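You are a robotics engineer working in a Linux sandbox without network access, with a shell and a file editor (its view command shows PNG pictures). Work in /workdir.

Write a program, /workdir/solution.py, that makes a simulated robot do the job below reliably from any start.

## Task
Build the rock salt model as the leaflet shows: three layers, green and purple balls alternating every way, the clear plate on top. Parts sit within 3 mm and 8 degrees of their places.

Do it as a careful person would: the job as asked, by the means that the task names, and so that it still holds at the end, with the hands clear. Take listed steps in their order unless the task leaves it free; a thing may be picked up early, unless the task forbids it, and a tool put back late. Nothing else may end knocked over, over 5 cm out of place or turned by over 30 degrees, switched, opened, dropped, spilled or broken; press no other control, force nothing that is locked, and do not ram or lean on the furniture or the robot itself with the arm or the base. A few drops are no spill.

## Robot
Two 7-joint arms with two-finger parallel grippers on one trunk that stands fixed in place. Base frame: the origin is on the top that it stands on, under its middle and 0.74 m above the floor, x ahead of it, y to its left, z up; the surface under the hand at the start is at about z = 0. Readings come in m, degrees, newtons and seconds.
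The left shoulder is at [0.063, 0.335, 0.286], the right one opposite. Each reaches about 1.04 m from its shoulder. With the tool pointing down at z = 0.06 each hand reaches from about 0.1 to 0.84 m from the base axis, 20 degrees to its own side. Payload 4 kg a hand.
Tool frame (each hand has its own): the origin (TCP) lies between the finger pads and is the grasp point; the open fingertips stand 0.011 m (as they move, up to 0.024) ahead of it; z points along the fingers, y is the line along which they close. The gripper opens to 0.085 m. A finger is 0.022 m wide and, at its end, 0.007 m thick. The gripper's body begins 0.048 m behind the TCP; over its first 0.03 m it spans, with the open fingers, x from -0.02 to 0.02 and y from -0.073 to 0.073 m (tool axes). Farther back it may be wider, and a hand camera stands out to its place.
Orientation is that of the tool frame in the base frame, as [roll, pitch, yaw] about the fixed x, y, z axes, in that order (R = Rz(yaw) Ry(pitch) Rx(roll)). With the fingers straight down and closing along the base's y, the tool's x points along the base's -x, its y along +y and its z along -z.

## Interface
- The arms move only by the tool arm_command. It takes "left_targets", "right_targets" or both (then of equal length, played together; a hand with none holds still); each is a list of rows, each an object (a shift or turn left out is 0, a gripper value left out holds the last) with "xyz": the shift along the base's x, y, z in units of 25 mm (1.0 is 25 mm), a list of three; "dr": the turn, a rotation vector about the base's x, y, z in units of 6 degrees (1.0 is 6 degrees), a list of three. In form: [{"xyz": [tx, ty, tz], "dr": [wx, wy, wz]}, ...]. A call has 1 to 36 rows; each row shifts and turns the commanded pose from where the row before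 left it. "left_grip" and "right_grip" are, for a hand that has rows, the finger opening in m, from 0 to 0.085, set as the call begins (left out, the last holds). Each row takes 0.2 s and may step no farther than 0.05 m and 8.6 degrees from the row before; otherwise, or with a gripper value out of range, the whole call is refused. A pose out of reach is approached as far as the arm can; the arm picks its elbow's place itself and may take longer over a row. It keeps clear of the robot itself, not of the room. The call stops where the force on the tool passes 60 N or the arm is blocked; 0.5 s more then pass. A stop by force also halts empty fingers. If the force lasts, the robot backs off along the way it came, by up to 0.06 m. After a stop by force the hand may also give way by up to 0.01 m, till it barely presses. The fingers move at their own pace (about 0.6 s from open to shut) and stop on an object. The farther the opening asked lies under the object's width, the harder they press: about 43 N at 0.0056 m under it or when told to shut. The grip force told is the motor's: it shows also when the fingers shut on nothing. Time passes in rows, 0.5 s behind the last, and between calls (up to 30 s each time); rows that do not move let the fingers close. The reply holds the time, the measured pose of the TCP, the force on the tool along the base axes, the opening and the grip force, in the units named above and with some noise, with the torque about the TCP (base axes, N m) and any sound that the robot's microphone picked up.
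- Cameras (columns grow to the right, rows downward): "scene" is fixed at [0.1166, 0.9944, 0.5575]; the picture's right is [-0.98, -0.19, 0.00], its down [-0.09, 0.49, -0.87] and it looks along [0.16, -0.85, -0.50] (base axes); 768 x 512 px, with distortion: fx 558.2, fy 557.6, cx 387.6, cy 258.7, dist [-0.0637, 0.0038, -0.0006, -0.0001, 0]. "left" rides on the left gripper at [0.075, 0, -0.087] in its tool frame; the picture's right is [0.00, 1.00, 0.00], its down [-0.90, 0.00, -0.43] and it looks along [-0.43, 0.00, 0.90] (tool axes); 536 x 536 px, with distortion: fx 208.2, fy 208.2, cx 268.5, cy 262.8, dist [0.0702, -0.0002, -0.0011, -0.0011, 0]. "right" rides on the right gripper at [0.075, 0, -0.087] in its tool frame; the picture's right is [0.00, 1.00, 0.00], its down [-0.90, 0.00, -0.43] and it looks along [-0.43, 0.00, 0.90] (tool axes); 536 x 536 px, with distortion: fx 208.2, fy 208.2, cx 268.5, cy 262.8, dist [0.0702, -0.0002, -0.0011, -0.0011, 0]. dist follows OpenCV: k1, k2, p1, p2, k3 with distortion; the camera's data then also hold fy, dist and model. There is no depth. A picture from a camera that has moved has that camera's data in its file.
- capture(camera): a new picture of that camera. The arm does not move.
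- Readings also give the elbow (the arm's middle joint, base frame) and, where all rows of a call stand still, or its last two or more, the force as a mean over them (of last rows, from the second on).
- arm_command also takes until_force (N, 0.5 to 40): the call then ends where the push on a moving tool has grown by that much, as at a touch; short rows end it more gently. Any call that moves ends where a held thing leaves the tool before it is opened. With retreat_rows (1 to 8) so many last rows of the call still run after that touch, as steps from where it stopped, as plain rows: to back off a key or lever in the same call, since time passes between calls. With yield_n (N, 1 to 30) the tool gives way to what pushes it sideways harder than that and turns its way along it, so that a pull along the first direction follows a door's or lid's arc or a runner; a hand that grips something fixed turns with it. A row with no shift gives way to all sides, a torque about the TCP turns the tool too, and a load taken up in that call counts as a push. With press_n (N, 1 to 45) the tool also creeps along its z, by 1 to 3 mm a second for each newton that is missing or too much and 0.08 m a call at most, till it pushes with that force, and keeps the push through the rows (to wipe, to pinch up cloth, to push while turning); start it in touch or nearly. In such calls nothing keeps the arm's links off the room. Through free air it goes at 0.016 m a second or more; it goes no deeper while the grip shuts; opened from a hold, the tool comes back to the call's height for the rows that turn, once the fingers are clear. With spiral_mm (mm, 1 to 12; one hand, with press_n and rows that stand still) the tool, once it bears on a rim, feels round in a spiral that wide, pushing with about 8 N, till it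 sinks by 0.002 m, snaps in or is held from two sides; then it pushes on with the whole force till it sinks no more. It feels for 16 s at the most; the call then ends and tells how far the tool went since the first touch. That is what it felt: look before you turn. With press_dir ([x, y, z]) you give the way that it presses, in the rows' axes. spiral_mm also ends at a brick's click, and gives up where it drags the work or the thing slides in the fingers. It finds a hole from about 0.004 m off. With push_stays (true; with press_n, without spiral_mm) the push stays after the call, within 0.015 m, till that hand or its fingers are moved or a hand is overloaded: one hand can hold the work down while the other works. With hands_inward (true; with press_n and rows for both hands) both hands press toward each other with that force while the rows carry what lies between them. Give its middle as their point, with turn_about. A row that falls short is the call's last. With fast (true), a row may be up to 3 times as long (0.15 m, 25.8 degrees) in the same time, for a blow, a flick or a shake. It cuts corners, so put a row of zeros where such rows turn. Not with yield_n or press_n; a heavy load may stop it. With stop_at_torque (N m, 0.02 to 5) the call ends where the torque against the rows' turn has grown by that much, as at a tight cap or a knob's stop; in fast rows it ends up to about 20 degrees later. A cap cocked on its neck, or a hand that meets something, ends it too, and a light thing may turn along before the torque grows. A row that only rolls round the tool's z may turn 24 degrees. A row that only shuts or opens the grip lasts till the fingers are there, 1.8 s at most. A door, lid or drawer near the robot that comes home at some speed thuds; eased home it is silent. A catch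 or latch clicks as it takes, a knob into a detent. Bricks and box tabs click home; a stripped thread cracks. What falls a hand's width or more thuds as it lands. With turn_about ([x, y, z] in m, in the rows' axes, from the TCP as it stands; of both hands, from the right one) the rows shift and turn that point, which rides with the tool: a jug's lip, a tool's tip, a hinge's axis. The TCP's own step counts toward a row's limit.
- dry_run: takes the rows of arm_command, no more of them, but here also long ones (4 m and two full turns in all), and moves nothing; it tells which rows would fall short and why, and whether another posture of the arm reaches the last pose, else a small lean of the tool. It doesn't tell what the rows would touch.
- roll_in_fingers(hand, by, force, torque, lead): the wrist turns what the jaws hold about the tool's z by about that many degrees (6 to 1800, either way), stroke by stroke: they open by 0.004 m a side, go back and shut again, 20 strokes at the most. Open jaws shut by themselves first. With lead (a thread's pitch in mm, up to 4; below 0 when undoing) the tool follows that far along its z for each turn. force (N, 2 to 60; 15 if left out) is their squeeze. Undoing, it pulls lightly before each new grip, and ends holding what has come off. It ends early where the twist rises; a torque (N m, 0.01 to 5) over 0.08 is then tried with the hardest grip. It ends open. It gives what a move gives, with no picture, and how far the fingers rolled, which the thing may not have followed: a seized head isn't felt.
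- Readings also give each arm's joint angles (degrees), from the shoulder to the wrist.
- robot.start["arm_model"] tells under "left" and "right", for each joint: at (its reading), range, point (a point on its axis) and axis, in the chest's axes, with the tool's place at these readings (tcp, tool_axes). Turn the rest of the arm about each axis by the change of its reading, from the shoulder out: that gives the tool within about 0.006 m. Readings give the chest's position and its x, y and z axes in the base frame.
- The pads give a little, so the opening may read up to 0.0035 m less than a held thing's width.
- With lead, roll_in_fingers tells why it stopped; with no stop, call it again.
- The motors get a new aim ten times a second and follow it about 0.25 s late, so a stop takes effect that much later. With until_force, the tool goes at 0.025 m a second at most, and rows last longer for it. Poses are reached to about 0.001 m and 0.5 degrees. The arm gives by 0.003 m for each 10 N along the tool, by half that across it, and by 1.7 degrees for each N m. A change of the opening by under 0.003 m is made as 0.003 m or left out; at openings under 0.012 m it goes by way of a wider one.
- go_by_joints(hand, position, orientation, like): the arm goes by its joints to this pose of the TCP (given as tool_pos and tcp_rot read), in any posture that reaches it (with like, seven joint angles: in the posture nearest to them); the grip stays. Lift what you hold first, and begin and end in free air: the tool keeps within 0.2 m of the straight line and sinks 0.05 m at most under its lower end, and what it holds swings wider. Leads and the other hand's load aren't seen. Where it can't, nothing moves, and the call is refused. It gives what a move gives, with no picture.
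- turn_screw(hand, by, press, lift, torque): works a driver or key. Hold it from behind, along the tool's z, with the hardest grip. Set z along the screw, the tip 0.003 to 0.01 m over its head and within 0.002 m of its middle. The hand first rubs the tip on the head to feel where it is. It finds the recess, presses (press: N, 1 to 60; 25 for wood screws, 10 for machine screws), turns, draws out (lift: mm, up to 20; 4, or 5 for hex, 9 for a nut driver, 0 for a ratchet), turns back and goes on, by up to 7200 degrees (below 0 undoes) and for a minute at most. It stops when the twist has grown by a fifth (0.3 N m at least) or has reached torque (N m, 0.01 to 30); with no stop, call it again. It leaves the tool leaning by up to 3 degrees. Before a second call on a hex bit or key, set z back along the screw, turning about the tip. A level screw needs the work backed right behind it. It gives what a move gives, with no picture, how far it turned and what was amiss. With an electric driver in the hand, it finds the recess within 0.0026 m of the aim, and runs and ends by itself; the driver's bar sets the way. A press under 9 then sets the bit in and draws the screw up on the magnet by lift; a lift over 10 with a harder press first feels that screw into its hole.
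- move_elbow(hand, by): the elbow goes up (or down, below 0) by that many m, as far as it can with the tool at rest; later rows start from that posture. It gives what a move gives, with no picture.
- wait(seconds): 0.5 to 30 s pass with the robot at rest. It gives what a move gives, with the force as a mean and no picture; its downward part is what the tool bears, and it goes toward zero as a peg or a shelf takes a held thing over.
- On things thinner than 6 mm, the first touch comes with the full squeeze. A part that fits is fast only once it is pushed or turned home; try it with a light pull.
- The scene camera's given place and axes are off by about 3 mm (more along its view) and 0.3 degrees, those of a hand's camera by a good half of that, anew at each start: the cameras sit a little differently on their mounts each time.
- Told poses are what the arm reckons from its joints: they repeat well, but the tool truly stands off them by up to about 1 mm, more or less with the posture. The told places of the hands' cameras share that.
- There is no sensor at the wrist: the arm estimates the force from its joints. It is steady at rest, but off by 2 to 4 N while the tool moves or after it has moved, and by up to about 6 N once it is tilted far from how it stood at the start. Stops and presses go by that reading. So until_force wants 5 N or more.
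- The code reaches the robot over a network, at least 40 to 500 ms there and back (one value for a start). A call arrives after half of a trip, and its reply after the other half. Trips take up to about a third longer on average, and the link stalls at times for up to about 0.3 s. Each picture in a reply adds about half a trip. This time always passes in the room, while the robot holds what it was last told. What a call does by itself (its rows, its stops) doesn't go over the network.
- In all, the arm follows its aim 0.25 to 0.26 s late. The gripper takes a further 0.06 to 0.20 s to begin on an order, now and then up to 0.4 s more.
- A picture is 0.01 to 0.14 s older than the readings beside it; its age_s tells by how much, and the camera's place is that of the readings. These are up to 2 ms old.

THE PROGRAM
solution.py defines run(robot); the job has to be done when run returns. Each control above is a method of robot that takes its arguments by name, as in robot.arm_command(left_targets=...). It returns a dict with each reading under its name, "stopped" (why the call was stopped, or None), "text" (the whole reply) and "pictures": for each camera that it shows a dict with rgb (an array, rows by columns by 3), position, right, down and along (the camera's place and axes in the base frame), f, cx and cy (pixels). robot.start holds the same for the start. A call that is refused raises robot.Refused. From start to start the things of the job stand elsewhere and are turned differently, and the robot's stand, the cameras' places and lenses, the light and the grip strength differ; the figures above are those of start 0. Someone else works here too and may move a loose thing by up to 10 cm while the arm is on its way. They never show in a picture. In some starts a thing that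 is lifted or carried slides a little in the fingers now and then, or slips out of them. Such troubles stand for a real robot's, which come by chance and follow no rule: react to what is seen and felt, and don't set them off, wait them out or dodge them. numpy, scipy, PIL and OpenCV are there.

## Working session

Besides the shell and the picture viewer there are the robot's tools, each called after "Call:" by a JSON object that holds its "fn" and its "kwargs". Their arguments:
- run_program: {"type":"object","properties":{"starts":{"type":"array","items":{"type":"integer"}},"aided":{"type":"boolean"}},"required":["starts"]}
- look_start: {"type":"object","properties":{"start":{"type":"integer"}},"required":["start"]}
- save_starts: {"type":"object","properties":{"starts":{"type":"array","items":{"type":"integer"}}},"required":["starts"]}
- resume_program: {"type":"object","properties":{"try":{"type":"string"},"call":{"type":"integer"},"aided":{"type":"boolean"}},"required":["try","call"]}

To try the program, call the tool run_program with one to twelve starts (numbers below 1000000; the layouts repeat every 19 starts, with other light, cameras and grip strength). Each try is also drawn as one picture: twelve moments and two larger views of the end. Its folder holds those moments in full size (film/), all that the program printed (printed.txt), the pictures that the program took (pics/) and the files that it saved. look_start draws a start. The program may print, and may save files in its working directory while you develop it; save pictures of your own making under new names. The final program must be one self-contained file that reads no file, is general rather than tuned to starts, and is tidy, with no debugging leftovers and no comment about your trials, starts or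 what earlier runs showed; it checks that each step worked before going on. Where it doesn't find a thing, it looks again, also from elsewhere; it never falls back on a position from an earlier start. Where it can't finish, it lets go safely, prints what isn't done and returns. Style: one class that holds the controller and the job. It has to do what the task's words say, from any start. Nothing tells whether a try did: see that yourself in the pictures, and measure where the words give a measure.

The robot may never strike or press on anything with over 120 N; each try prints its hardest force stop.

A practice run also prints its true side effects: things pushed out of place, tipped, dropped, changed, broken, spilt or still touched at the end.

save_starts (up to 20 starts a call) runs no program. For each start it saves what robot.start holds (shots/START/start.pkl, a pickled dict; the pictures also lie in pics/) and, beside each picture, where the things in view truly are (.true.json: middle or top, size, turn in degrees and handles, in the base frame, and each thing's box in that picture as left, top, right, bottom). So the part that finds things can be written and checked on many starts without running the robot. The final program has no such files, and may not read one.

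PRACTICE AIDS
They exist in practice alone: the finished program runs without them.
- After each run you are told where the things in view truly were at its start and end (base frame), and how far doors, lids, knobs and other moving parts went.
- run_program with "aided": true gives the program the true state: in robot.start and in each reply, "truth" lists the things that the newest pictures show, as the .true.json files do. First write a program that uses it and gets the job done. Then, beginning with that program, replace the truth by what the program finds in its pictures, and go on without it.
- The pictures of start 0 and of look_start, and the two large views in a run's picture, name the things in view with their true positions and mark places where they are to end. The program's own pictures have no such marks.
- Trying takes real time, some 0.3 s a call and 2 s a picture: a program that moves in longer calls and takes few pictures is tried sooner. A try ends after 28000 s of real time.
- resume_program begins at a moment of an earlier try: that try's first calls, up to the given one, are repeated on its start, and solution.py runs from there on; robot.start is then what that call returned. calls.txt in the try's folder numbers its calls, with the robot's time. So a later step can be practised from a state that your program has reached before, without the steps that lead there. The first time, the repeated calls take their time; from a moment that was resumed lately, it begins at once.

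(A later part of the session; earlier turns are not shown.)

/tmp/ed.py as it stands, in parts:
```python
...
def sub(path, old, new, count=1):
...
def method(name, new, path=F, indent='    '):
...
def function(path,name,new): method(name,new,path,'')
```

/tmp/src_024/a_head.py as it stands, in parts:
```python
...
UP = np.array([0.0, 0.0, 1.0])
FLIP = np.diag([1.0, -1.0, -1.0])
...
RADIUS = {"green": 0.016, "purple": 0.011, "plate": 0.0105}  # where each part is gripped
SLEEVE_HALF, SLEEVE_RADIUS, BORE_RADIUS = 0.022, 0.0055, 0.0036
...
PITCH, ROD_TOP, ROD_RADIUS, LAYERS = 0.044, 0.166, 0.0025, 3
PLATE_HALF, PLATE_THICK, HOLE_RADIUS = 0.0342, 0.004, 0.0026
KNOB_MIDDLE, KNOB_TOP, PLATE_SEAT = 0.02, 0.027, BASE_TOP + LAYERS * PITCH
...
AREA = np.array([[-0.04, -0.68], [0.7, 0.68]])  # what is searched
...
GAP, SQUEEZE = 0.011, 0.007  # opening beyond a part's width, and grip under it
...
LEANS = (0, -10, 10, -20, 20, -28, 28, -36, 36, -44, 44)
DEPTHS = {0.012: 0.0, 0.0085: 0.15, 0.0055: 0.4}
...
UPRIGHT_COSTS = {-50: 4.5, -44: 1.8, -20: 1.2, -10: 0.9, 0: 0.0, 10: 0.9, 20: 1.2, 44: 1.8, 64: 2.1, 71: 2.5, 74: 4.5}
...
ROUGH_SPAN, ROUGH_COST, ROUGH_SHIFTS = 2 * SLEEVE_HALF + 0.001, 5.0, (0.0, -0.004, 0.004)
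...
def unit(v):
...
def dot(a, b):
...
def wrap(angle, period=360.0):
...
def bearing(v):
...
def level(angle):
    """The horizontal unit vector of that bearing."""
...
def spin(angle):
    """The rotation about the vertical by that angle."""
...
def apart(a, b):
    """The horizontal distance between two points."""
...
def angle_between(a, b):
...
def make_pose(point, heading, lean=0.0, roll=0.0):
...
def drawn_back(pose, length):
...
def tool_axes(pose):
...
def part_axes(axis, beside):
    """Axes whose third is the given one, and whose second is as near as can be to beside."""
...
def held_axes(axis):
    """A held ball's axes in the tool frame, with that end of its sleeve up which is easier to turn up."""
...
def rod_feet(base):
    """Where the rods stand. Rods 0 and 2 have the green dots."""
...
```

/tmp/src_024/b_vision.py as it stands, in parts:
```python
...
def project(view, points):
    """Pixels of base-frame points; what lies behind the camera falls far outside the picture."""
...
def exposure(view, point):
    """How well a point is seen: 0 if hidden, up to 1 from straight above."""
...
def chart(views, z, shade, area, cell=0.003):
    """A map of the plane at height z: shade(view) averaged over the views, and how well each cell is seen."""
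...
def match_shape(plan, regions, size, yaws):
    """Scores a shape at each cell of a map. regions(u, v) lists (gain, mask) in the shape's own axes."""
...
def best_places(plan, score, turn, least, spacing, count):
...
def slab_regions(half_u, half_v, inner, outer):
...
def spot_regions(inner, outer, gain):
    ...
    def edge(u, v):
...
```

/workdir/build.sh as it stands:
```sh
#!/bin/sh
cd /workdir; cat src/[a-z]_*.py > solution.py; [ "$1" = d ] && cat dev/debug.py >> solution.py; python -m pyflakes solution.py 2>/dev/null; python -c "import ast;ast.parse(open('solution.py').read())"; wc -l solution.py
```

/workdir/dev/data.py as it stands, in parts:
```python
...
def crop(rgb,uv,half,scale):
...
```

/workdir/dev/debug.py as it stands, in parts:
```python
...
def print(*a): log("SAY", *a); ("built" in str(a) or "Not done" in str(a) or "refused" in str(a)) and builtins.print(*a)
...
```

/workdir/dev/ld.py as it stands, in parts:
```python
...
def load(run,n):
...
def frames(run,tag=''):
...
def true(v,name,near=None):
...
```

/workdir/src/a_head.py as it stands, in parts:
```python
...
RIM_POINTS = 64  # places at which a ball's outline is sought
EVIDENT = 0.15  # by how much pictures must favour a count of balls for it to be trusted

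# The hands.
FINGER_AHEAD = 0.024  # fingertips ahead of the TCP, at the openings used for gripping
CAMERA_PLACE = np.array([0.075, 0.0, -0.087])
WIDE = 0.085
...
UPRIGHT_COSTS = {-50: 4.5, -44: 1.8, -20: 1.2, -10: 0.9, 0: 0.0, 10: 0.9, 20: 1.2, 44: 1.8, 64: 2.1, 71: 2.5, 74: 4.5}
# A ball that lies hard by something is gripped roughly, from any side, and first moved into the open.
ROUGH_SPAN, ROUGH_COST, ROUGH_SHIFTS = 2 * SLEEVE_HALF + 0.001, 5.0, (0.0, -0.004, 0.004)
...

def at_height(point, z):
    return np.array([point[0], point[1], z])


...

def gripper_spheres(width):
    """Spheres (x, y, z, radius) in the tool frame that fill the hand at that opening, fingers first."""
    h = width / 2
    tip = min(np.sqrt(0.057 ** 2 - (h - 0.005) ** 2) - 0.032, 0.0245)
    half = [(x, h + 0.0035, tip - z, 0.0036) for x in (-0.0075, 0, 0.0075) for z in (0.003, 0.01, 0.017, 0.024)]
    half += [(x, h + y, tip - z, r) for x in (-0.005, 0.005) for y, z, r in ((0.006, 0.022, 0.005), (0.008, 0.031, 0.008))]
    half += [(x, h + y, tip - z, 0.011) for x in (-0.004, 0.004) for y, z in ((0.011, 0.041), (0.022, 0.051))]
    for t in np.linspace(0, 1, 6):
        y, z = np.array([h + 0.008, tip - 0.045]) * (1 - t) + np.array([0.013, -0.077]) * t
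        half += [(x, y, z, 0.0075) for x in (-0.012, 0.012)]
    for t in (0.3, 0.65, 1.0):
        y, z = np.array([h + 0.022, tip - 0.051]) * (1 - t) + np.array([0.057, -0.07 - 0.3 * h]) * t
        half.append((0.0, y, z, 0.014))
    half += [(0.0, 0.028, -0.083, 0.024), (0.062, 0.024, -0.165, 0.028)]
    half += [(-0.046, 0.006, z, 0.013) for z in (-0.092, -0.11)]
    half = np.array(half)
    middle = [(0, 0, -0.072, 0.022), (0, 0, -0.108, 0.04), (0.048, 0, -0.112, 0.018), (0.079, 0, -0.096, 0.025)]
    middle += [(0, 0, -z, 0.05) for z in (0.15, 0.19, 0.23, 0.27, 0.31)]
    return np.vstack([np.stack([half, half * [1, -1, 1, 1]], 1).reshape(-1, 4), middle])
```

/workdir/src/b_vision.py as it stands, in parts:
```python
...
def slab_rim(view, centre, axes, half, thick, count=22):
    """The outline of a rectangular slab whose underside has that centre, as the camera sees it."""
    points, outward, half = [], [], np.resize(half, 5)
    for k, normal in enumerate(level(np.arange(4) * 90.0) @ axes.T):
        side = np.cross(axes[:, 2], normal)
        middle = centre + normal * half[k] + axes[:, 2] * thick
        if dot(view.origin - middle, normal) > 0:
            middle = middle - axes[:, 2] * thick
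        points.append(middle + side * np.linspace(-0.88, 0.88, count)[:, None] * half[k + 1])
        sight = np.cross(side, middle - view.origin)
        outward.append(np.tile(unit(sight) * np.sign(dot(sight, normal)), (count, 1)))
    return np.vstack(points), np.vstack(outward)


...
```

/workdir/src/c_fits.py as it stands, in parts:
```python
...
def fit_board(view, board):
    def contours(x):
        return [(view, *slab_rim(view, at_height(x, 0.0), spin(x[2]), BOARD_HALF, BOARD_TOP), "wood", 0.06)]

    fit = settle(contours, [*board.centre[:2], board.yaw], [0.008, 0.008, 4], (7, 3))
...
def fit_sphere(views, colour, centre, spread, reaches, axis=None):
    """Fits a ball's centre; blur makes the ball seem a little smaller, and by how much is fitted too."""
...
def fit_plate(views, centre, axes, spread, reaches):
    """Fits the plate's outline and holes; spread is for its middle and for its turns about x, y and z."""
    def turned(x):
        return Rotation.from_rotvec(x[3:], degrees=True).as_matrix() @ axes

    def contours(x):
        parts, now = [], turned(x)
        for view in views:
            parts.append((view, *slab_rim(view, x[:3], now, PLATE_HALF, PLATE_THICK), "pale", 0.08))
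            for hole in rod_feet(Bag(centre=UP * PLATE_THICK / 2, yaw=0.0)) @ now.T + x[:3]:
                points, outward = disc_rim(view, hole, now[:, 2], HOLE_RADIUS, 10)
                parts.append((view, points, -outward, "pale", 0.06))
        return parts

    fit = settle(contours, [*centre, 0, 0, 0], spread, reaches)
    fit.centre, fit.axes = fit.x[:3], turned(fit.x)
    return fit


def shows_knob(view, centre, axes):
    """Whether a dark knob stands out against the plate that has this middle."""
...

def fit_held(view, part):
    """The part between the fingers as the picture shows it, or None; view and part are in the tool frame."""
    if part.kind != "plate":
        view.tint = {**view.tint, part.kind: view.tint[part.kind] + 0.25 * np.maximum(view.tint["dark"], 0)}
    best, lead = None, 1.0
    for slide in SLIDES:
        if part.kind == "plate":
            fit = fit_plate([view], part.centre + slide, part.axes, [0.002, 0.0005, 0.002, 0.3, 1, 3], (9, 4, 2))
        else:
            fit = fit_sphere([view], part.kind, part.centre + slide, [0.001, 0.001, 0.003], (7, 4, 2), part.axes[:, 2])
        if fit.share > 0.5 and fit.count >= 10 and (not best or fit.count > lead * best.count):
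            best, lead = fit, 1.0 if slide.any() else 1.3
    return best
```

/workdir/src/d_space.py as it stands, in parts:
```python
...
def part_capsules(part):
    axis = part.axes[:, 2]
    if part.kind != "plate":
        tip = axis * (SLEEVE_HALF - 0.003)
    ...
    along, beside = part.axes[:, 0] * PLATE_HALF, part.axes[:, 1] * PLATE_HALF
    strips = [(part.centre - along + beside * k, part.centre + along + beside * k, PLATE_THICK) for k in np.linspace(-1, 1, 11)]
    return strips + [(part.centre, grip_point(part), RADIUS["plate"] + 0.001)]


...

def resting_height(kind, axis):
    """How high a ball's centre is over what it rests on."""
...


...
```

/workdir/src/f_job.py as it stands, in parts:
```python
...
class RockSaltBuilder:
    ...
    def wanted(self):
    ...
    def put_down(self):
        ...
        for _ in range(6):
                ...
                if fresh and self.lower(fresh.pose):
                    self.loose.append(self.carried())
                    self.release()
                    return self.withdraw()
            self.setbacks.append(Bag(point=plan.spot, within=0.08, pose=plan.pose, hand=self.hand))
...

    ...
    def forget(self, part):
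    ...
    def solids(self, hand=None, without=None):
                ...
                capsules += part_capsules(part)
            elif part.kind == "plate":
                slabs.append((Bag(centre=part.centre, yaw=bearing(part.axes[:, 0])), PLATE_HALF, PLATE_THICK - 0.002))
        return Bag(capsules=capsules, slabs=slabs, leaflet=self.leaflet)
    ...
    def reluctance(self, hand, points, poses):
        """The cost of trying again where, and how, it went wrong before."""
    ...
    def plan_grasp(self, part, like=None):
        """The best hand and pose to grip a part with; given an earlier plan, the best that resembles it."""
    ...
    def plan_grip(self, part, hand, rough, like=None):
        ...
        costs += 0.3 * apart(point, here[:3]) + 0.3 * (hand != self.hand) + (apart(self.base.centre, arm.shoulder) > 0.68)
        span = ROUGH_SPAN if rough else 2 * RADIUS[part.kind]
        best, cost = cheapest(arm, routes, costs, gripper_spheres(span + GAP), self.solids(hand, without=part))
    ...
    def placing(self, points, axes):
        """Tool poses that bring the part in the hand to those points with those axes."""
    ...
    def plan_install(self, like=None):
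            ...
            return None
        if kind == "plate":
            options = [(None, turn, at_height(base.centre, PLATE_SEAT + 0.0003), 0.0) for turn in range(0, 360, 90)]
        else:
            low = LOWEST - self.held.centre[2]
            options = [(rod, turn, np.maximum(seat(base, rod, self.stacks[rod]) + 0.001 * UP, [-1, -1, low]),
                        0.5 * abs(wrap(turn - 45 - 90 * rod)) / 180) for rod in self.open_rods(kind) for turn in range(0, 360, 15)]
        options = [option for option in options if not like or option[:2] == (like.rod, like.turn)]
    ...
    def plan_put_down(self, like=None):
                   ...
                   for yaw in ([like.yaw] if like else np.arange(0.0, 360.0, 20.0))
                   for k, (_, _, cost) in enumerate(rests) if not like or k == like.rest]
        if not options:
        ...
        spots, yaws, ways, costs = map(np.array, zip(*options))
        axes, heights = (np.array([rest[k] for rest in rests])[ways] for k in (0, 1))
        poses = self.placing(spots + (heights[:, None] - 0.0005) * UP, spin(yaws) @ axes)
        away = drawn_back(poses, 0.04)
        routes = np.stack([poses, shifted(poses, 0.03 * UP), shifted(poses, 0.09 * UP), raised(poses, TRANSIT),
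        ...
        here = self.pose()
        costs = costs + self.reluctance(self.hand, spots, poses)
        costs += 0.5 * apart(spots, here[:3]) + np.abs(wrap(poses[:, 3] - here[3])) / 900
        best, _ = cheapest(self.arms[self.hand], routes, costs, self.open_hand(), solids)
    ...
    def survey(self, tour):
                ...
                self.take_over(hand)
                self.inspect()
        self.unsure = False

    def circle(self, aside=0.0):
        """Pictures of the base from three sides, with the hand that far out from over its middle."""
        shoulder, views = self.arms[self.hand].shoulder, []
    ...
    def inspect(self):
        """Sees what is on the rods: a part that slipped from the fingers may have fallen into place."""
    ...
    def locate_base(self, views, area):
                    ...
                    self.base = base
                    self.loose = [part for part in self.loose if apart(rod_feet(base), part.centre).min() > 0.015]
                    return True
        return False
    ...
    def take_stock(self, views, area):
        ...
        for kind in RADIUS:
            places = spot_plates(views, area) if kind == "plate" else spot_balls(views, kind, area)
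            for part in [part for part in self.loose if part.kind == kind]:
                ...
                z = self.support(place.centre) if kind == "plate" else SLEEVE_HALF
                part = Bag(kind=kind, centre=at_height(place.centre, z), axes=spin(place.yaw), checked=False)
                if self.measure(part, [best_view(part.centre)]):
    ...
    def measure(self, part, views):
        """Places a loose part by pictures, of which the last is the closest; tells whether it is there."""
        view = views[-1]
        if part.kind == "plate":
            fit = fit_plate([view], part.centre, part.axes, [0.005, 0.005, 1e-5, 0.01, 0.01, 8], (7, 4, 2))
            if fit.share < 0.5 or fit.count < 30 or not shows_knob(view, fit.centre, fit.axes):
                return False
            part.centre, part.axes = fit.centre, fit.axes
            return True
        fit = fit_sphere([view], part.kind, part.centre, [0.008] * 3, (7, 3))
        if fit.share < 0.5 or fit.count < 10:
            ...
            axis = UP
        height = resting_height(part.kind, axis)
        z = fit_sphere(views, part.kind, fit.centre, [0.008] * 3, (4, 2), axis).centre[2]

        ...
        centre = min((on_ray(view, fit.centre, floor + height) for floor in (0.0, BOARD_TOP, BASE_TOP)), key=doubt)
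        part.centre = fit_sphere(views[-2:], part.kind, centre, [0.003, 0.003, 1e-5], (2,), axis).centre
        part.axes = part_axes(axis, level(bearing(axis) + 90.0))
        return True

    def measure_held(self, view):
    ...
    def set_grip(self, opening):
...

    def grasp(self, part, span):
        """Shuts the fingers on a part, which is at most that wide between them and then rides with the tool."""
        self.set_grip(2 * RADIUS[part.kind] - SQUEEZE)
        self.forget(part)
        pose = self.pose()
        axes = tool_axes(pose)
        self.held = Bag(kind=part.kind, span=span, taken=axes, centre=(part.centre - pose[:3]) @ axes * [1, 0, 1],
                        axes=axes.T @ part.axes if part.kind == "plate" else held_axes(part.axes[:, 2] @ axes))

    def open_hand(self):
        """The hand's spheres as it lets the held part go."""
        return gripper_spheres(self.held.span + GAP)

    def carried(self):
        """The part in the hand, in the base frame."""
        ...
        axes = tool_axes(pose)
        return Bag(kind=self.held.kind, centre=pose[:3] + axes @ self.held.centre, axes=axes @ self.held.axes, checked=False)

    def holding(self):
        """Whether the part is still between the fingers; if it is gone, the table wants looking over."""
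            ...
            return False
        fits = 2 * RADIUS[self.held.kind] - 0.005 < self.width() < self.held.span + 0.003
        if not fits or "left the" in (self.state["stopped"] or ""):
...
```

View /tmp/m.png

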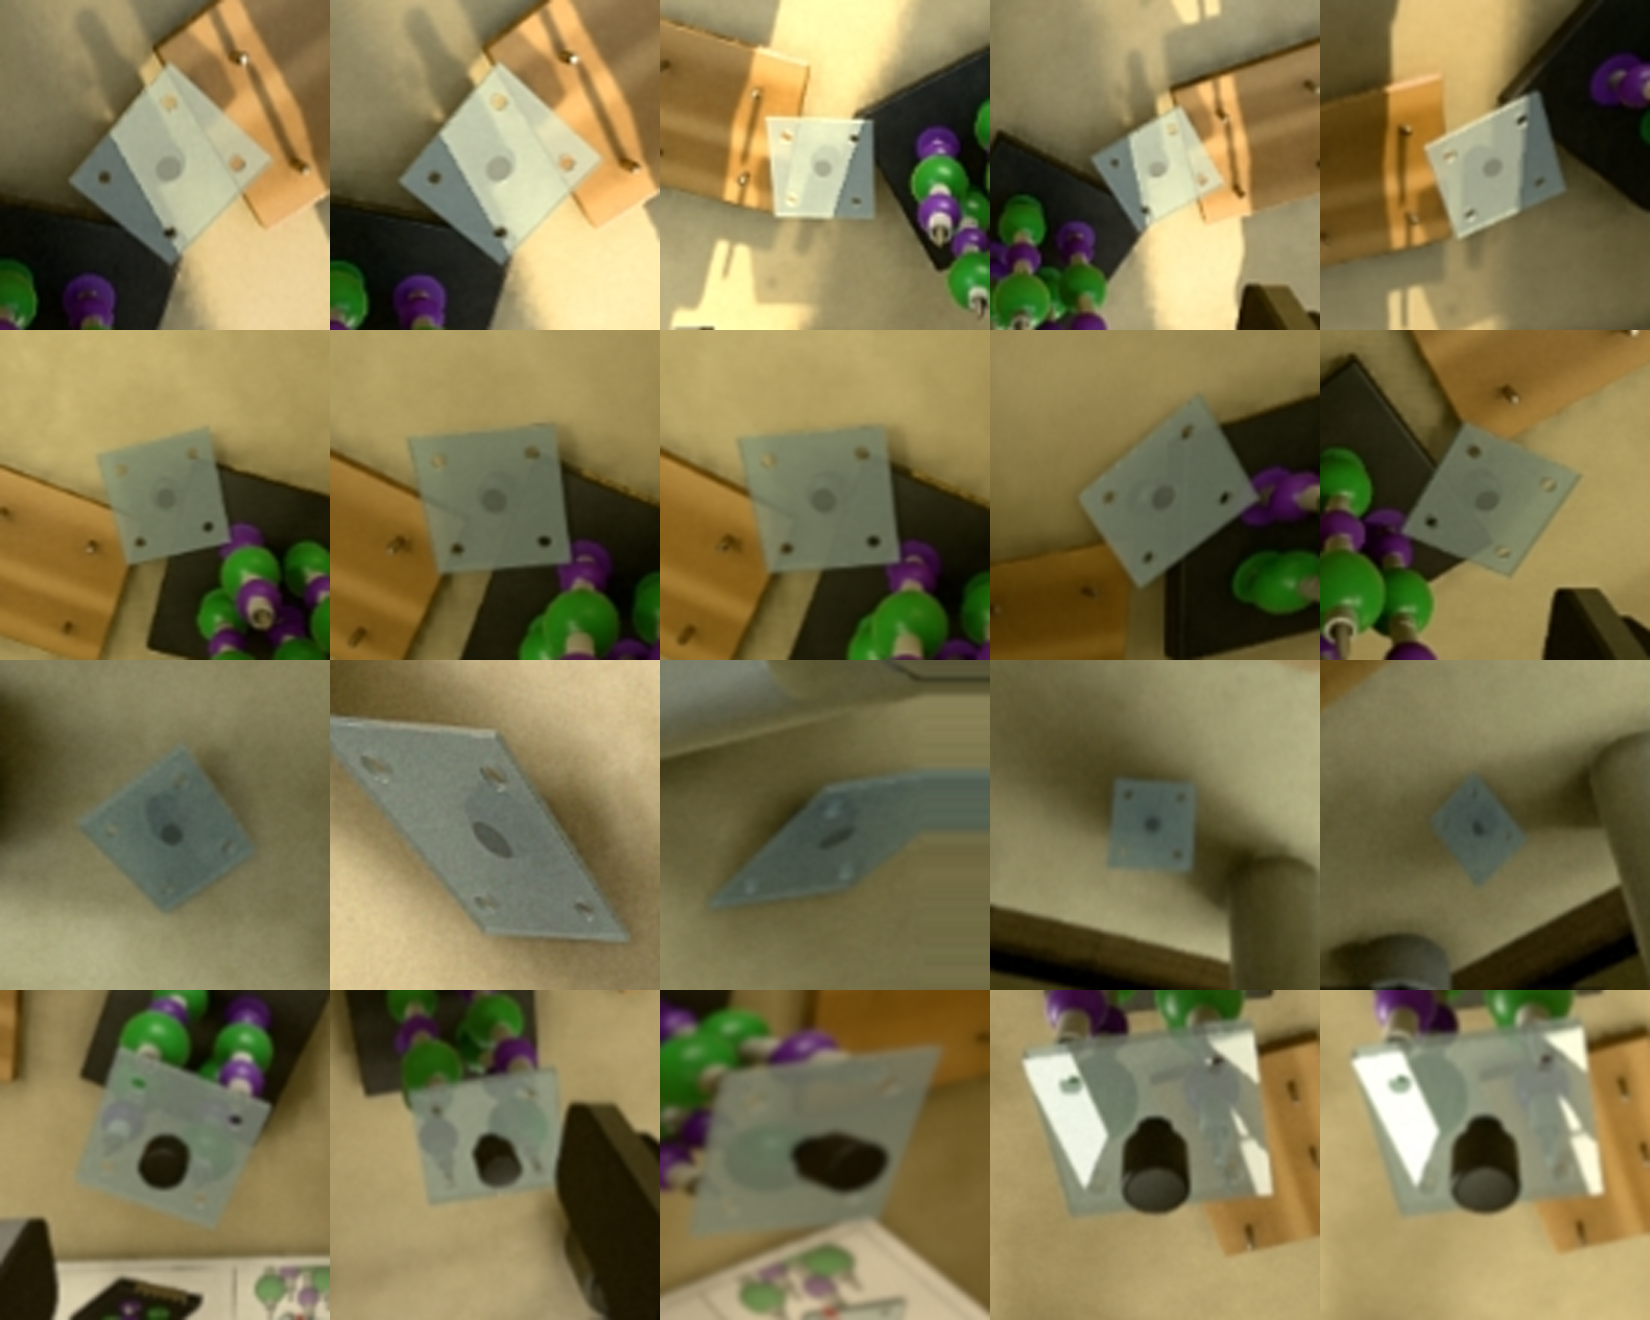

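```bash
cd /workdir && cat > dev/t2.py <<'EOF'
exec(open('/workdir/dev/ld.py').read())
rows=[]
def last_survey(run):
    F=[(n,pickle.load(open('/workdir/runs/%s/c%03d.pkl'%(run,n),'rb'))['tag']) for r,n in frames(run)]
    S=[n for n,t in F if t=='survey']; out=[S[-1]]
    for n in S[::-1][1:]:
        if n==out[0]-1: out.insert(0,n)
    return out
for run in ('019_start82','020_start83','022_start88','024_start90'):
    ns=last_survey(run); print(run,ns)
    V=[load(run,n) for n in ns]; b=V[0][0]; V=[v for _,v in V]
    t=[true(v,'plate') for v in V if true(v,'plate')][0]; c=np.array(t['centre']); print(t)
    v=max(V,key=lambda v:exposure(v,c)); uv=project(v,c)
    g=lambda a,lo,hi:np.dstack([np.uint8(np.clip((a-lo)/(hi-lo),0,1)*255)]*3)
    ims=[crop(v.rgb,uv,55,3),crop(g(v.tint['pale'],-0.3,0.8),uv,55,3),crop(g(v.tint['dark'],-0.5,2),uv,55,3)]
    plan=chart(V,0.022,lambda view: np.clip(view.tint["pale"], -0.05, 0.4) / 0.2 * (view.tint["green"] < 0.15),AREA,0.002)
    ims.append(cv2.resize(g(plan.value*(plan.seen>0.2),-0.25,2),(606,330)))
    rows.append(np.hstack(ims))
cv2.imwrite('/tmp/m.png',np.vstack(rows)[...,::-1])
EOF
python dev/t2.py
```

```text
019_start82 [44, 45, 46, 47, 48, 49, 50, 51]
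{'name': 'top plate', 'centre': [0.302, 0.065, 0.014], 'size': [0.068, 0.068, 0.027], 'yaw': -167.0, 'tilt': 180, 'foot_top_z': [0.0, 0.027]}
020_start83 [39, 40, 41, 42, 43, 44, 45, 46]
{'name': 'top plate', 'centre': [0.217, 0.104, 0.014], 'size': [0.068, 0.068, 0.027], 'yaw': -152.0, 'tilt': 180, 'foot_top_z': [0.0, 0.027]}
022_start88 [24, 25, 26, 27, 28, 29, 30, 31]
{'name': 'top plate', 'centre': [0.113, -0.194, 0.016], 'size': [0.068, 0.068, 0.027], 'yaw': 106.0, 'tilt': 139, 'foot_top_z': [-0.017, 0.048]}
024_start90 [35, 36, 37, 38, 39, 40]
{'name': 'top plate', 'centre': [0.297, 0.045, 0.179], 'size': [0.068, 0.068, 0.027], 'yaw': -176.0, 'tilt': 5, 'foot_top_z': [0.162, 0.197]}
```

View /tmp/m.png

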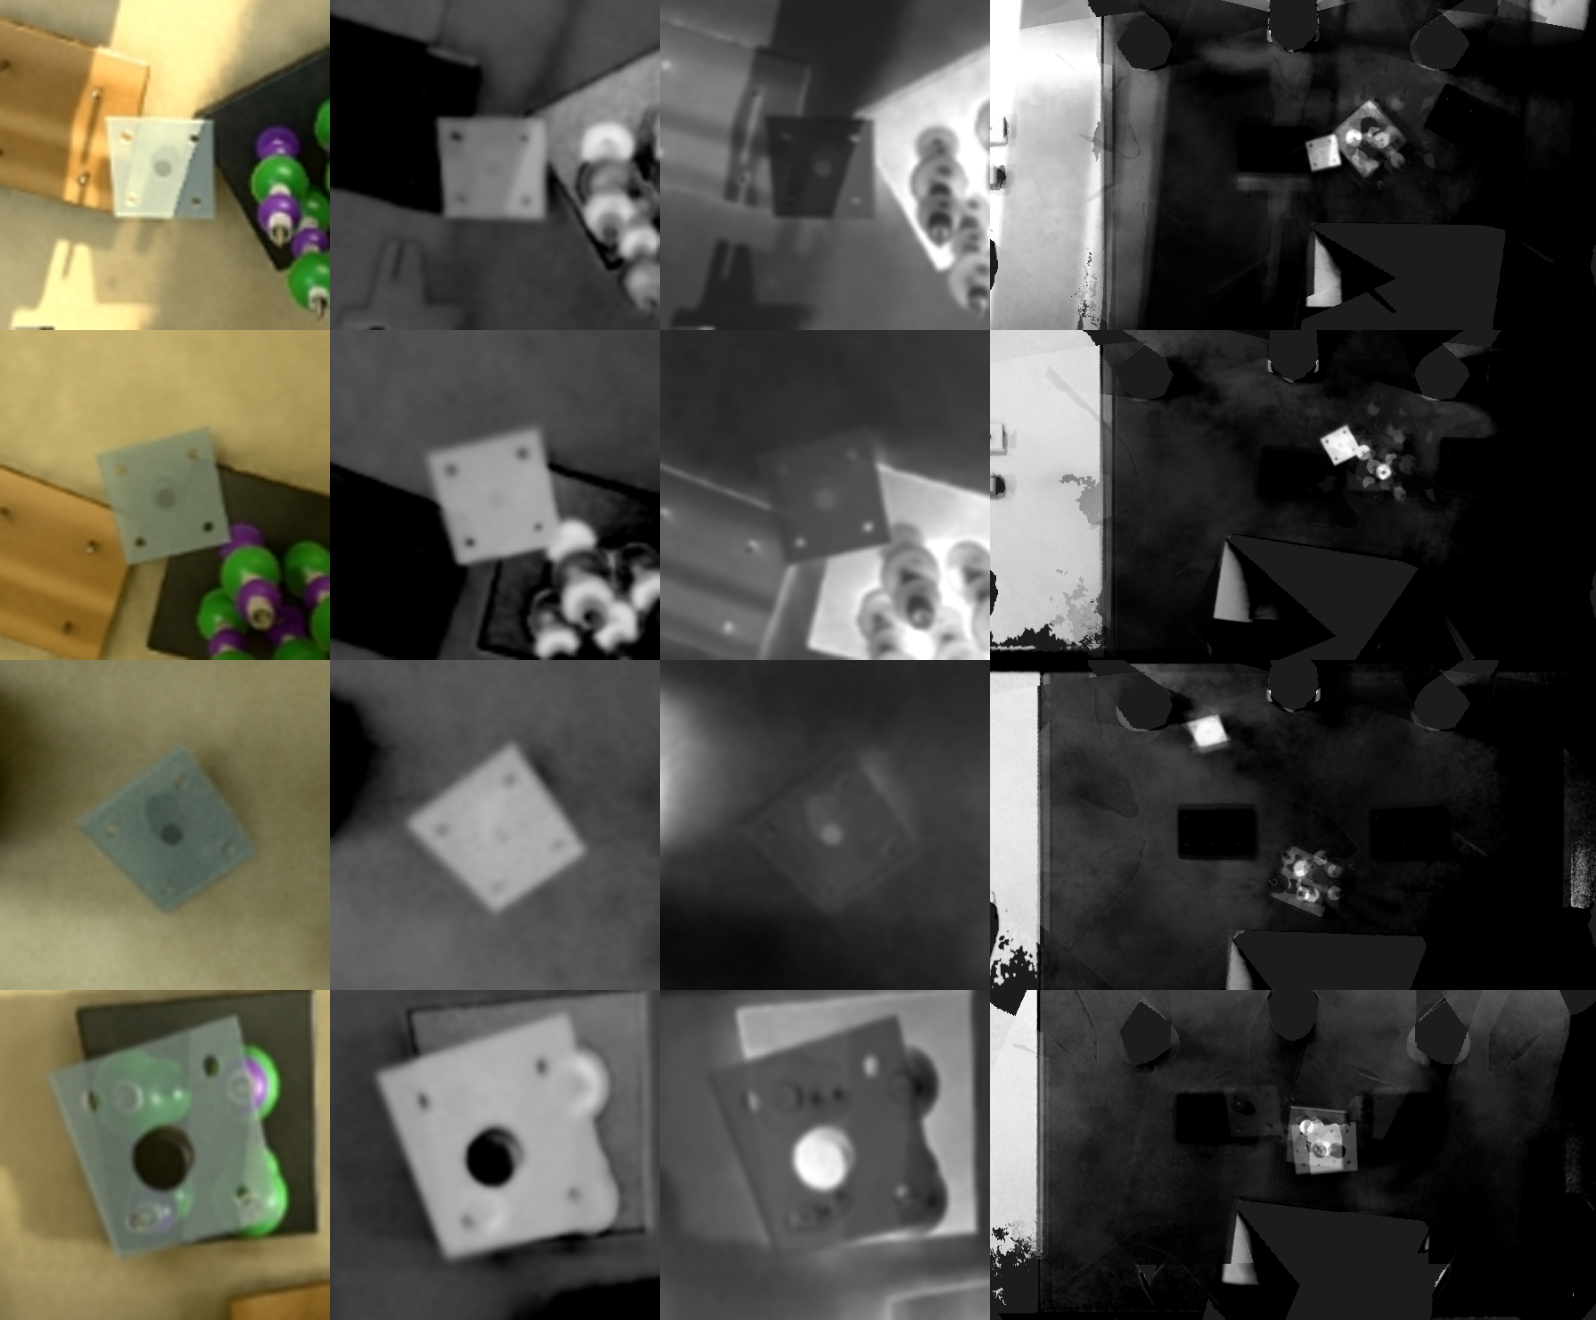

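```bash
cd /workdir && cp -r src /tmp/src_025 && cat > /tmp/e2.py <<'EOF'
exec(open('/tmp/ed.py').read())
# head
sub(A,"FINGER_AHEAD = 0.024  # fingertips ahead of the TCP, at the openings used for gripping\n","")
sub(A,"""# A ball that lies hard by""","""# An overturned plate is gripped by two edges. It need only be stood steeply, as it then falls flat by itself.
RIGHTING_COSTS, STEEPEST = {-122: 4.5, -114: 2.0, 0: 1.0, 136: 2.0, 144: 4.5}, 70
# A ball that lies hard by""")
function(A,'grip_point','''
def overturned(part):
    return part.kind == "plate" and part.axes[2, 2] < 0.3


def grip_point(part):
    height = PLATE_THICK / 2 if overturned(part) else KNOB_MIDDLE if part.kind == "plate" else 0.0
    return part.centre + part.axes[:, 2] * height


def grip_width(part):
    return 2 * (PLATE_HALF if overturned(part) else RADIUS[part.kind])
''')
sub(A,'''def gripper_spheres(width):
    """Spheres (x, y, z, radius) in the tool frame that fill the hand at that opening, fingers first."""
    h = width / 2
    tip = min(np.sqrt(0.057 ** 2 - (h - 0.005) ** 2) - 0.032, 0.0245)
''','''def fingertip(width):
    """How far the fingertips stand ahead of the TCP at that opening."""
    return min(np.sqrt(0.057 ** 2 - (width / 2 - 0.005) ** 2) - 0.032, 0.0243)


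def gripper_spheres(width):
    """Spheres (x, y, z, radius) in the tool frame that fill the hand at that opening, fingers first."""
    h, tip = width / 2, fingertip(width)
''')
# vision
sub(B,'''        middle = centre + normal * half[k] + axes[:, 2] * thick
        if dot(view.origin - middle, normal) > 0:
            middle = middle - axes[:, 2] * thick
''','''        middle = centre + normal * half[k]
        if (dot(view.origin - middle, normal) > 0) != (dot(view.origin - middle, axes[:, 2]) > 0):
            middle = middle + axes[:, 2] * thick
''')
function(B,'spot_plates','''
def match_sheet(views, z, area):
    """A map of the plane at height z, how much each cell is like the middle of the plate's sheet, and at what yaw."""
    plan = chart(views, z, lambda view: np.clip(view.tint["pale"], -0.05, 0.4) / 0.2 * (view.tint["green"] < 0.15), area, 0.002)
    return plan, *match_shape(plan, slab_regions(PLATE_HALF, PLATE_HALF, 0.014, 0.012), 0.07, np.arange(0.0, 90, 6))


def spot_plates(views, area):
    plan = chart(views, 0.7 * KNOB_TOP, lambda view: np.clip(view.tint["dark"], -1.0, 1.5), area, 0.002)
    knob, _ = match_shape(plan, spot_regions(0.007, 0.024, 1), 0.035, [0.0])
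    plan, score, turn = match_sheet(views, PLATE_THICK, area)
    return best_places(plan, np.minimum(score, 1) * np.clip(knob / 0.5, 0, 1), turn, 0.2, 0.04, 5)
''')
sub(C,'''def fit_held(view, part):''','''def facing(view, plate):
    """How squarely the camera sees the plate: 1 from the knob's side, 0 edge on, -1 from the other side."""
    return dot(unit(view.origin - plate.centre), plate.axes[:, 2])


def find_fallen_plate(views):
    """The plate however it lies, on the table or on the tips of the rods; None if it is not seen."""
    fits = []
    for z in (0.02, ROD_TOP):
        for place in best_places(*match_sheet(views, z, AREA), 0.3, 0.04, 3):
            centre = at_height(place.centre, z)
            best = sorted(views, key=lambda view: -exposure(view, centre))[:3]
            for tilt in [np.zeros(3), *(40 * level(place.yaw + 90.0 * np.arange(4)))]:
                fits.append(fit_plate(best, centre, turn_by(tilt) @ spin(place.yaw), [0.01] * 3 + [20] * 3, (9, 6, 4, 2)))
                fits[-1].views = best
    fit = max((fit for fit in fits if fit.share > 0.5 and fit.count > 100), key=lambda fit: fit.count, default=None)
    if not fit:
        return None
    plate = Bag(kind="plate", centre=fit.centre, axes=fit.axes, checked=False, fallen=True)
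    if not shows_knob(max(fit.views, key=lambda view: facing(view, plate)), plate.centre, plate.axes):
        plate.centre, plate.axes = fit.centre + fit.axes[:, 2] * PLATE_THICK, fit.axes @ FLIP
    return plate


def fit_held(view, part):''')
sub(A,'''def at_height(point, z):''','''def turn_by(vector):
    """The rotation about a vector by its length."""
    return Rotation.from_rotvec(vector, degrees=True).as_matrix()


def at_height(point, z):''')
sub(C,'''    def turned(x):
        return Rotation.from_rotvec(x[3:], degrees=True).as_matrix() @ axes

    def contours(x):
        parts, now = [], turned(x)
''','''    def contours(x):
        parts, now = [], turn_by(x[3:]) @ axes
''')
sub(C,"fit.centre, fit.axes = fit.x[:3], turned(fit.x)","fit.centre, fit.axes = fit.x[:3], turn_by(fit.x[3:]) @ axes")
EOF
python /tmp/e2.py && cat > dev/t2.py <<'EOF'
exec(open('/workdir/dev/ld.py').read())
def surveys(run):
    F=[(n,pickle.load(open('/workdir/runs/%s/c%03d.pkl'%(run,n),'rb'))['tag']) for r,n in frames(run)]
    out=[]
    for n,t in F:
        if t=='survey':
            if out and out[-1][-1]==n-1 and len(out[-1])<8: out[-1].append(n)
            else: out.append([n])
    return out
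if __name__=='__main__':
  for run in sys.argv[1:]:
    for ns in surveys(run):
        V=[load(run,n) for n in ns]; b=V[0][0]; V=[v for _,v in V]
        T=[true(v,'plate') for v in V if true(v,'plate')]; t=T[0] if T else None
        t0=time.process_time(); p=find_fallen_plate(V)
        print(run,ns[0],len(ns),'%.1fs'%(time.process_time()-t0),t and (t['centre'],t['tilt'],t['yaw']%90),p and ('err',(p.centre+p.axes[:,2]*0.0135-t['centre'])*1000,'tilt %.1f'%angle_between(p.axes[:,2],UP),'yaw %.1f %.1f'%(bearing(p.axes[:,0])%90,bearing(p.axes[:,1])%90)))
EOF
python dev/t2.py 019_start82 020_start83 021_start84 022_start88 023_start89 024_start90
```

```text
019_start82 4 8 11.2s ([0.302, 0.065, 0.014], 180, 13.0) ('err', array([-0.53,  0.18,  0.51]), 'tilt 178.4', 'yaw 12.9 12.8')
019_start82 15 6 11.0s ([0.302, 0.065, 0.014], 180, 13.0) ('err', array([-0.35,  0.61,  0.29]), 'tilt 178.3', 'yaw 13.2 13.2')
019_start82 24 8 10.8s ([0.302, 0.065, 0.014], 180, 13.0) ('err', array([-0.74, -0.08,  0.43]), 'tilt 178.6', 'yaw 12.8 12.8')
019_start82 35 6 10.7s ([0.302, 0.065, 0.014], 180, 13.0) ('err', array([-0.44,  0.69,  0.1 ]), 'tilt 178.9', 'yaw 13.3 13.3')
019_start82 44 8 10.8s ([0.302, 0.065, 0.014], 180, 13.0) ('err', array([-0.65,  0.08,  0.42]), 'tilt 178.9', 'yaw 12.9 12.9')
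020_start83 7 6 11.0s ([0.176, -0.002, 0.014], 0, 18.0) ('err', array([ 1.55,  1.07, -0.33]), 'tilt 2.3', 'yaw 17.7 17.7')
020_start83 19 8 11.2s ([0.217, 0.104, 0.014], 180, 28.0) ('err', array([ 1.09,  0.39, -0.74]), 'tilt 178.7', 'yaw 28.1 28.1')
020_start83 30 6 11.7s ([0.217, 0.104, 0.014], 180, 28.0) ('err', array([0.6 , 1.46, 0.48]), 'tilt 175.4', 'yaw 27.6 27.7')
020_start83 39 8 12.5s ([0.217, 0.104, 0.014], 180, 28.0) ('err', array([ 1.07,  0.56, -0.83]), 'tilt 178.9', 'yaw 28.1 28.1')
021_start84 4 8 12.5s ([0.292, -0.384, 0.014], 0, 22.0) ('err', array([ 2.46, -1.45,  1.98]), 'tilt 4.4', 'yaw 22.9 22.9')
021_start84 21 8 12.3s ([0.291, -0.384, 0.014], 0, 21.0) ('err', array([ 2.42, -0.98,  2.19]), 'tilt 3.9', 'yaw 21.5 21.5')
021_start84 35 6 12.1s ([0.285, 0.087, 0.18], 0, 82.0) ('err', array([0.12, 0.69, 0.19]), 'tilt 0.5', 'yaw 81.3 81.3')
021_start84 44 8 11.8s ([0.285, 0.087, 0.18], 0, 82.0) ('err', array([0.49, 0.49, 0.35]), 'tilt 0.7', 'yaw 81.6 81.6')
022_start88 4 8 11.8s ([0.113, -0.194, 0.016], 139, 16.0) ('err', array([0.33, 1.53, 0.24]), 'tilt 138.3', 'yaw 16.1 15.7')
022_start88 15 6 11.5s ([0.113, -0.194, 0.016], 139, 16.0) ('err', array([ 0.18,  1.79, -0.7 ]), 'tilt 139.6', 'yaw 15.3 15.7')
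022_start88 24 8 11.7s ([0.113, -0.194, 0.016], 139, 16.0) ('err', array([0.41, 1.66, 0.21]), 'tilt 138.4', 'yaw 16.0 15.7')
023_start89 8 8 12.0s ([0.415, -0.138, 0.014], 0, 8.0) ('err', array([-0.31, -1.67,  2.02]), 'tilt 3.6', 'yaw 8.2 8.2')
023_start89 22 8 11.8s ([0.287, 0.008, 0.165], 0, 85.0) ('err', array([ 0.17, -0.18,  1.35]), 'tilt 2.0', 'yaw 85.7 85.6')
023_start89 30 6 11.4s ([0.287, 0.008, 0.165], 0, 85.0) ('err', array([ 0.04, -0.33,  0.91]), 'tilt 0.2', 'yaw 85.3 85.3')
024_start90 4 8 11.8s ([0.339, -0.081, 0.02], 9, 73.0) ('err', array([0.51, 1.23, 2.53]), 'tilt 7.4', 'yaw 73.8 73.5')
024_start90 18 8 12.0s ([0.297, 0.045, 0.179], 5, 4.0) ('err', array([0.04, 1.52, 2.8 ]), 'tilt 5.0', 'yaw 4.5 4.7')
024_start90 26 6 12.1s ([0.297, 0.045, 0.179], 5, 4.0) ('err', array([-0.26,  0.68,  3.19]), 'tilt 4.0', 'yaw 4.9 5.0')
024_start90 35 6 12.4s ([0.297, 0.045, 0.179], 5, 4.0) ('err', array([-0.28,  1.16,  3.02]), 'tilt 4.7', 'yaw 4.6 4.7')
```

```bash
cd /workdir && cat > /tmp/e3.py <<'EOF'
exec(open('/tmp/ed.py').read())
sub(D,'''    return strips + [(part.centre, grip_point(part), RADIUS["plate"] + 0.001)]''','''    return strips + [(part.centre, part.centre + axis * KNOB_MIDDLE, RADIUS["plate"] + 0.001)]''')
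function(D,'resting_height','''
def resting_height(kind, axes):
    """How high a part's centre is over what it rests on."""
    sides, rise = axes[2, :2], axes[2, 2]
    if kind == "plate":
        return max(PLATE_HALF * np.abs(sides).sum() - PLATE_THICK * min(rise, 0), RADIUS[kind] * np.hypot(*sides) - KNOB_TOP * rise)
    return max(RADIUS[kind], SLEEVE_HALF * abs(rise) + SLEEVE_RADIUS * np.hypot(*sides))
''')
function(D,'grasps','''
def stances(part, rough):
    """The headings and rolls at which the fingers can close on a part."""
    if overturned(part):
        edges = np.vstack([part.axes.T[:2], -part.axes.T[:2]])
        return [(bearing(edge) - 90, np.degrees(np.arcsin(edge[2]))) for edge in edges if abs(edge[2]) < 0.6]
    if rough or part.axes[2, 2] > 0.99:
        return [(heading, 0.0) for heading in np.arange(0.0, 360.0, 15.0)]
    return [(bearing(part.axes[:, 2]) + turn, 0.0) for turn in (0.0, 180.0)]


def grasps(part, rough, like=None):
    """Tool poses that grip a part, and their costs; given a pose, only those that resemble it."""
    axis, ways = part.axes[:, 2], stances(part, rough)
    table, period = (RIGHTING_COSTS, 360) if overturned(part) else (UPRIGHT_COSTS, 180)
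    ways = [way for way in ways if like is None or abs(wrap(way[0] - like[3])) < (25 if len(ways) <= 4 else 8)]
    leans = [lean for lean in LEANS if like is None or abs(lean - like[4]) <= 20]
    poses, costs = [], []
    for (heading, roll), lean, depth, shift in product(ways, leans, DEPTHS, ROUGH_SHIFTS if rough else [0.0]):
        tilt = np.degrees(np.arctan2(dot(axis, level(heading)), axis[2]))
        upright = wrap(lean + tilt - 12, period) + 12
        cost = ROUGH_COST + 50 * abs(shift) if rough else np.interp(upright, *zip(*table.items()))
        pose = make_pose(grip_point(part) + shift * level(heading), heading, lean, roll)
        poses.append(drawn_back(pose, fingertip(grip_width(part)) - depth))
        costs.append(cost + DEPTHS[depth] + 0.02 * abs(roll) + (0 if axis[2] > 0.99 else 0.02 * abs(lean)))
    return np.array(poses), np.array(costs)
''')
sub(F,"span = ROUGH_SPAN if rough else 2 * RADIUS[part.kind]","span = ROUGH_SPAN if rough else grip_width(part)")
sub(F,'''            elif part.kind == "plate":
                slabs''','''            elif part.kind == "plate" and not overturned(part):
                slabs''')
sub(F,'''        if kind == "plate":
            rests = [(np.eye(3), 0.0, 0.0)]
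        else:
            as_taken = self.held.taken @ self.held.axes
            rests = [(np.eye(3), SLEEVE_HALF, 0.0), (as_taken, resting_height(kind, as_taken[:, 2]), 3.0)]
''','''        tilts = np.linspace(-STEEPEST, STEEPEST, 15) if self.held.by_edges else [0.0]
        rests = [(turn_by([0.0, tilt, 0.0]), 0.02 * abs(tilt)) for tilt in tilts] + [(self.held.taken @ self.held.axes, 3.0)]
''')
sub(F,"for k, (_, _, cost) in enumerate(rests)","for k, (_, cost) in enumerate(rests)")
sub(F,'''        axes, heights = (np.array([rest[k] for rest in rests])[ways] for k in (0, 1))
        poses = self.placing(spots + (heights[:, None] - 0.0005) * UP, spin(yaws) @ axes)
''','''        heights = np.array([resting_height(kind, axes) - 0.0005 for axes, _ in rests])
        poses = self.placing(spots + heights[ways, None] * UP, spin(yaws) @ np.array([axes for axes, _ in rests])[ways])
''')
sub(F,'''        costs = costs + self.reluctance(self.hand, spots, poses)
''','''        costs = np.where(np.abs(poses[:, 4] - 12) < 64, costs, np.inf) + self.reluctance(self.hand, spots, poses)
''')
sub(F,'''                    self.loose.append(self.carried())
''','''                    self.loose.append(self.carried())
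                    self.unsure = self.unsure or self.held.kind == "plate"
''')
sub(F,'''                self.inspect()
        self.unsure = False
''','''                self.inspect()
        if self.wanted() == ["plate"] and not any(part.kind == "plate" for part in self.loose):
            self.loose += filter(None, [find_fallen_plate(views)])
        self.unsure = False
''')
sub(F,'''                    self.loose = [part for part in self.loose if apart(rod_feet(base), part.centre).min() > 0.015]
''','''                    self.loose = [part for part in self.loose if part.fallen or apart(rod_feet(base), part.centre).min() > 0.015]
''')
sub(F,"axes=spin(place.yaw), checked=False)","axes=spin(place.yaw), checked=False, fallen=False)")
sub(F,'''        return Bag(kind=self.held.kind, centre=pose[:3] + axes @ self.held.centre, axes=axes @ self.held.axes, checked=False)
''','''        return Bag(kind=self.held.kind, centre=pose[:3] + axes @ self.held.centre, axes=axes @ self.held.axes,
                   checked=False, fallen=False)
''')
sub(F,'''        view = views[-1]
        if part.kind == "plate":
            fit = fit_plate([view], part.centre, part.axes, [0.005, 0.005, 1e-5, 0.01, 0.01, 8], (7, 4, 2))
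            if fit.share < 0.5 or fit.count < 30 or not shows_knob(view, fit.centre, fit.axes):
                return False
            part.centre, part.axes = fit.centre, fit.axes
            return True
        fit = fit_sphere''','''        return self.measure_plate(part, views) if part.kind == "plate" else self.measure_ball(part, views)

    def measure_plate(self, part, views):
        if part.fallen:
            square_on = [view for view in views if abs(facing(view, part)) > GRAZING] or views
            fit = fit_plate(square_on, part.centre, part.axes, [0.003, 0.003, 0.002, 2, 2, 4], (7, 4, 2))
        else:
            fit = fit_plate(views[-1:], part.centre, part.axes, [0.005, 0.005, 1e-5, 0.01, 0.01, 8], (7, 4, 2))
        if fit.share < 0.5 or fit.count < 30 or not (part.fallen or shows_knob(views[-1], fit.centre, fit.axes)):
            return False
        part.centre, part.axes = fit.centre, fit.axes
        return True

    def measure_ball(self, part, views):
        view = views[-1]
        fit = fit_sphere''')
sub(F,'''        height = resting_height(part.kind, axis)
''','''        axes = part_axes(axis, level(bearing(axis) + 90.0))
        height = resting_height(part.kind, axes)
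''')
sub(F,'''        part.centre = fit_sphere(views[-2:], part.kind, centre, [0.003, 0.003, 1e-5], (2,), axis).centre
        part.axes = part_axes(axis, level(bearing(axis) + 90.0))
''','''        part.centre, part.axes = fit_sphere(views[-2:], part.kind, centre, [0.003, 0.003, 1e-5], (2,), axis).centre, axes
''')
sub(A,'''EVIDENT = 0.15''','''GRAZING = 0.25  # sine of the angle under which the plate's outline no longer shows
EVIDENT = 0.15''')
sub(C,'''        view.tint = {**view.tint, part.kind: view.tint[part.kind] + 0.25 * np.maximum(view.tint["dark"], 0)}
''','''        view.tint = {**view.tint, part.kind: view.tint[part.kind] + 0.25 * np.maximum(view.tint["dark"], 0)}
    elif abs(facing(view, part)) < GRAZING:
        return None
''')
method('grasp','''
    def grasp(self, part, span):
        """Shuts the fingers on a part, which is at most that wide between them and then rides with the tool."""
        self.set_grip(grip_width(part) - SQUEEZE)
        self.forget(part)
        pose = self.pose()
        axes = tool_axes(pose)
        _, beside, axis = part.axes.T @ axes
        self.held = Bag(kind=part.kind, width=grip_width(part), span=span, by_edges=overturned(part), taken=axes,
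                        centre=(part.centre - pose[:3]) @ axes * [1, 0, 1], axes=held_axes(axis))
        if part.kind == "plate":
            self.held.axes = part_axes(unit(axis * [1, 0, 1]), [0.0, -1.0, 0.0] if self.held.by_edges else beside)
''')
sub(F,"fits = 2 * RADIUS[self.held.kind] - 0.005 <","fits = self.held.width - 0.005 <")
EOF
python /tmp/e3.py && ./build.sh && python dev/lint.py; cat >> dev/ld.py <<'EOF'
_load=load
def load(run,n):
    b,v=_load(run,n)
    for p in b.loose: vars(p).setdefault('fallen',False)
    return b,v
EOF
cat > dev/t3.py <<'EOF'
__name__='x'
exec(open('/workdir/dev/t2.py').read())
for run in sys.argv[1:]:
    ns=surveys(run)[-1]
    V=[load(run,n) for n in ns]; b=V[-1][0]; V=[v for _,v in V]
    b.stacks=np.full(4,3); p=find_fallen_plate(V); b.loose=[p]
    t0=time.process_time(); plan=b.plan_grasp(p)
    print(run,'base',b.base.centre,'plate',p.centre,p.axes[:,2],plan and (plan.hand,plan.pose,plan.cost),'%.1fs'%(time.process_time()-t0))
    if not plan: continue
    b.hand=plan.hand; b.set_grip=lambda w:None; b.pose=lambda hand=None,P=b.pose,h=plan.hand:plan.pose if hand in (None,h) else P(hand)
    b.grasp(p,plan.span); print('  held',b.held.centre*1000,b.held.axes[:,2], b.plan_install() and 'install')
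    t0=time.process_time(); d=b.plan_put_down(); print('  put',d and (d.spot,d.yaw,d.rest,d.pose),'%.1fs'%(time.process_time()-t0))
EOF
python dev/t3.py 019_start82 020_start83 021_start84 022_start88 024_start90
```

```text
1645 solution.py
unused def __init__
019_start82 base [0.27 0.17 0.  ] plate [0.3  0.07 0.03] [ 0.02 -0.01 -1.  ] ('right', array([  0.3 ,   0.06,   0.03, -77.12, -44.  ,   0.68]), np.float64(4.104095417870326)) 0.1s
  held [-1.41 -0.   10.04] [0.71 0.   0.71] None
  put (array([0.33, 0.3 , 0.  ]), np.float64(120.0), np.int64(14), array([  0.33,   0.29,   0.04, 120.  ,  65.09,  -0.  ])) 0.3s
020_start83 base [0.26 0.18 0.  ] plate [0.22 0.1  0.03] [-0.   -0.02 -1.  ] ('right', array([   0.22,    0.1 ,    0.04, -151.9 ,    0.  ,    0.98]), np.float64(5.924507190151947)) 0.2s
  held [-0.02  0.    9.45] [0.01 0.   1.  ] None
  put (array([ 0.45, -0.27,  0.  ]), np.float64(20.0), np.int64(15), array([   0.45,   -0.27,    0.04, -131.9 ,   -0.  ,    0.98])) 0.2s
021_start84 base [0.28 0.09 0.  ] plate [0.29 0.09 0.17] [-0.   -0.01  1.  ] ('right', array([  0.29,   0.09,   0.2 , 165.  ,   0.  ,   0.  ]), np.float64(0.22653416341167357)) 0.2s
  held [ 0.05  0.   32.3 ] [-0. -0. -1.] install
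  put (array([ 0.45, -0.24,  0.  ]), np.float64(60.0), np.int64(0), array([  0.45,  -0.24,   0.03, 143.38,  -0.15,   0.  ])) 0.0s
022_start88 base [0.46 0.03 0.  ] plate [ 0.12 -0.19  0.03] [-0.64 -0.18 -0.75] ('right', array([  0.12,  -0.19,   0.03,  15.7 , -28.  ,   0.28]), np.float64(5.40421860201779)) 0.1s
  held [ 0.47 -0.    3.01] [-0.23 -0.    0.97] None
  put (array([ 0.18, -0.18,  0.  ]), np.float64(0.0), np.int64(15), array([  0.18,  -0.18,   0.03,  15.7 , -28.  ,   0.28])) 0.3s
024_start90 base [0.29 0.05 0.  ] plate [0.3  0.05 0.17] [0.07 0.04 1.  ] ('right', array([  0.3 ,   0.05,   0.2 , 120.  ,   0.  ,   0.  ]), np.float64(0.22909890711332903)) 0.1s
  held [-0.05 -0.   35.73] [ 0.  0. -1.] install
  put (array([ 0.45, -0.24,  0.  ]), np.float64(0.0), np.int64(0), array([  0.45,  -0.24,   0.04, 115.27,   0.14,   0.  ])) 0.0s
```

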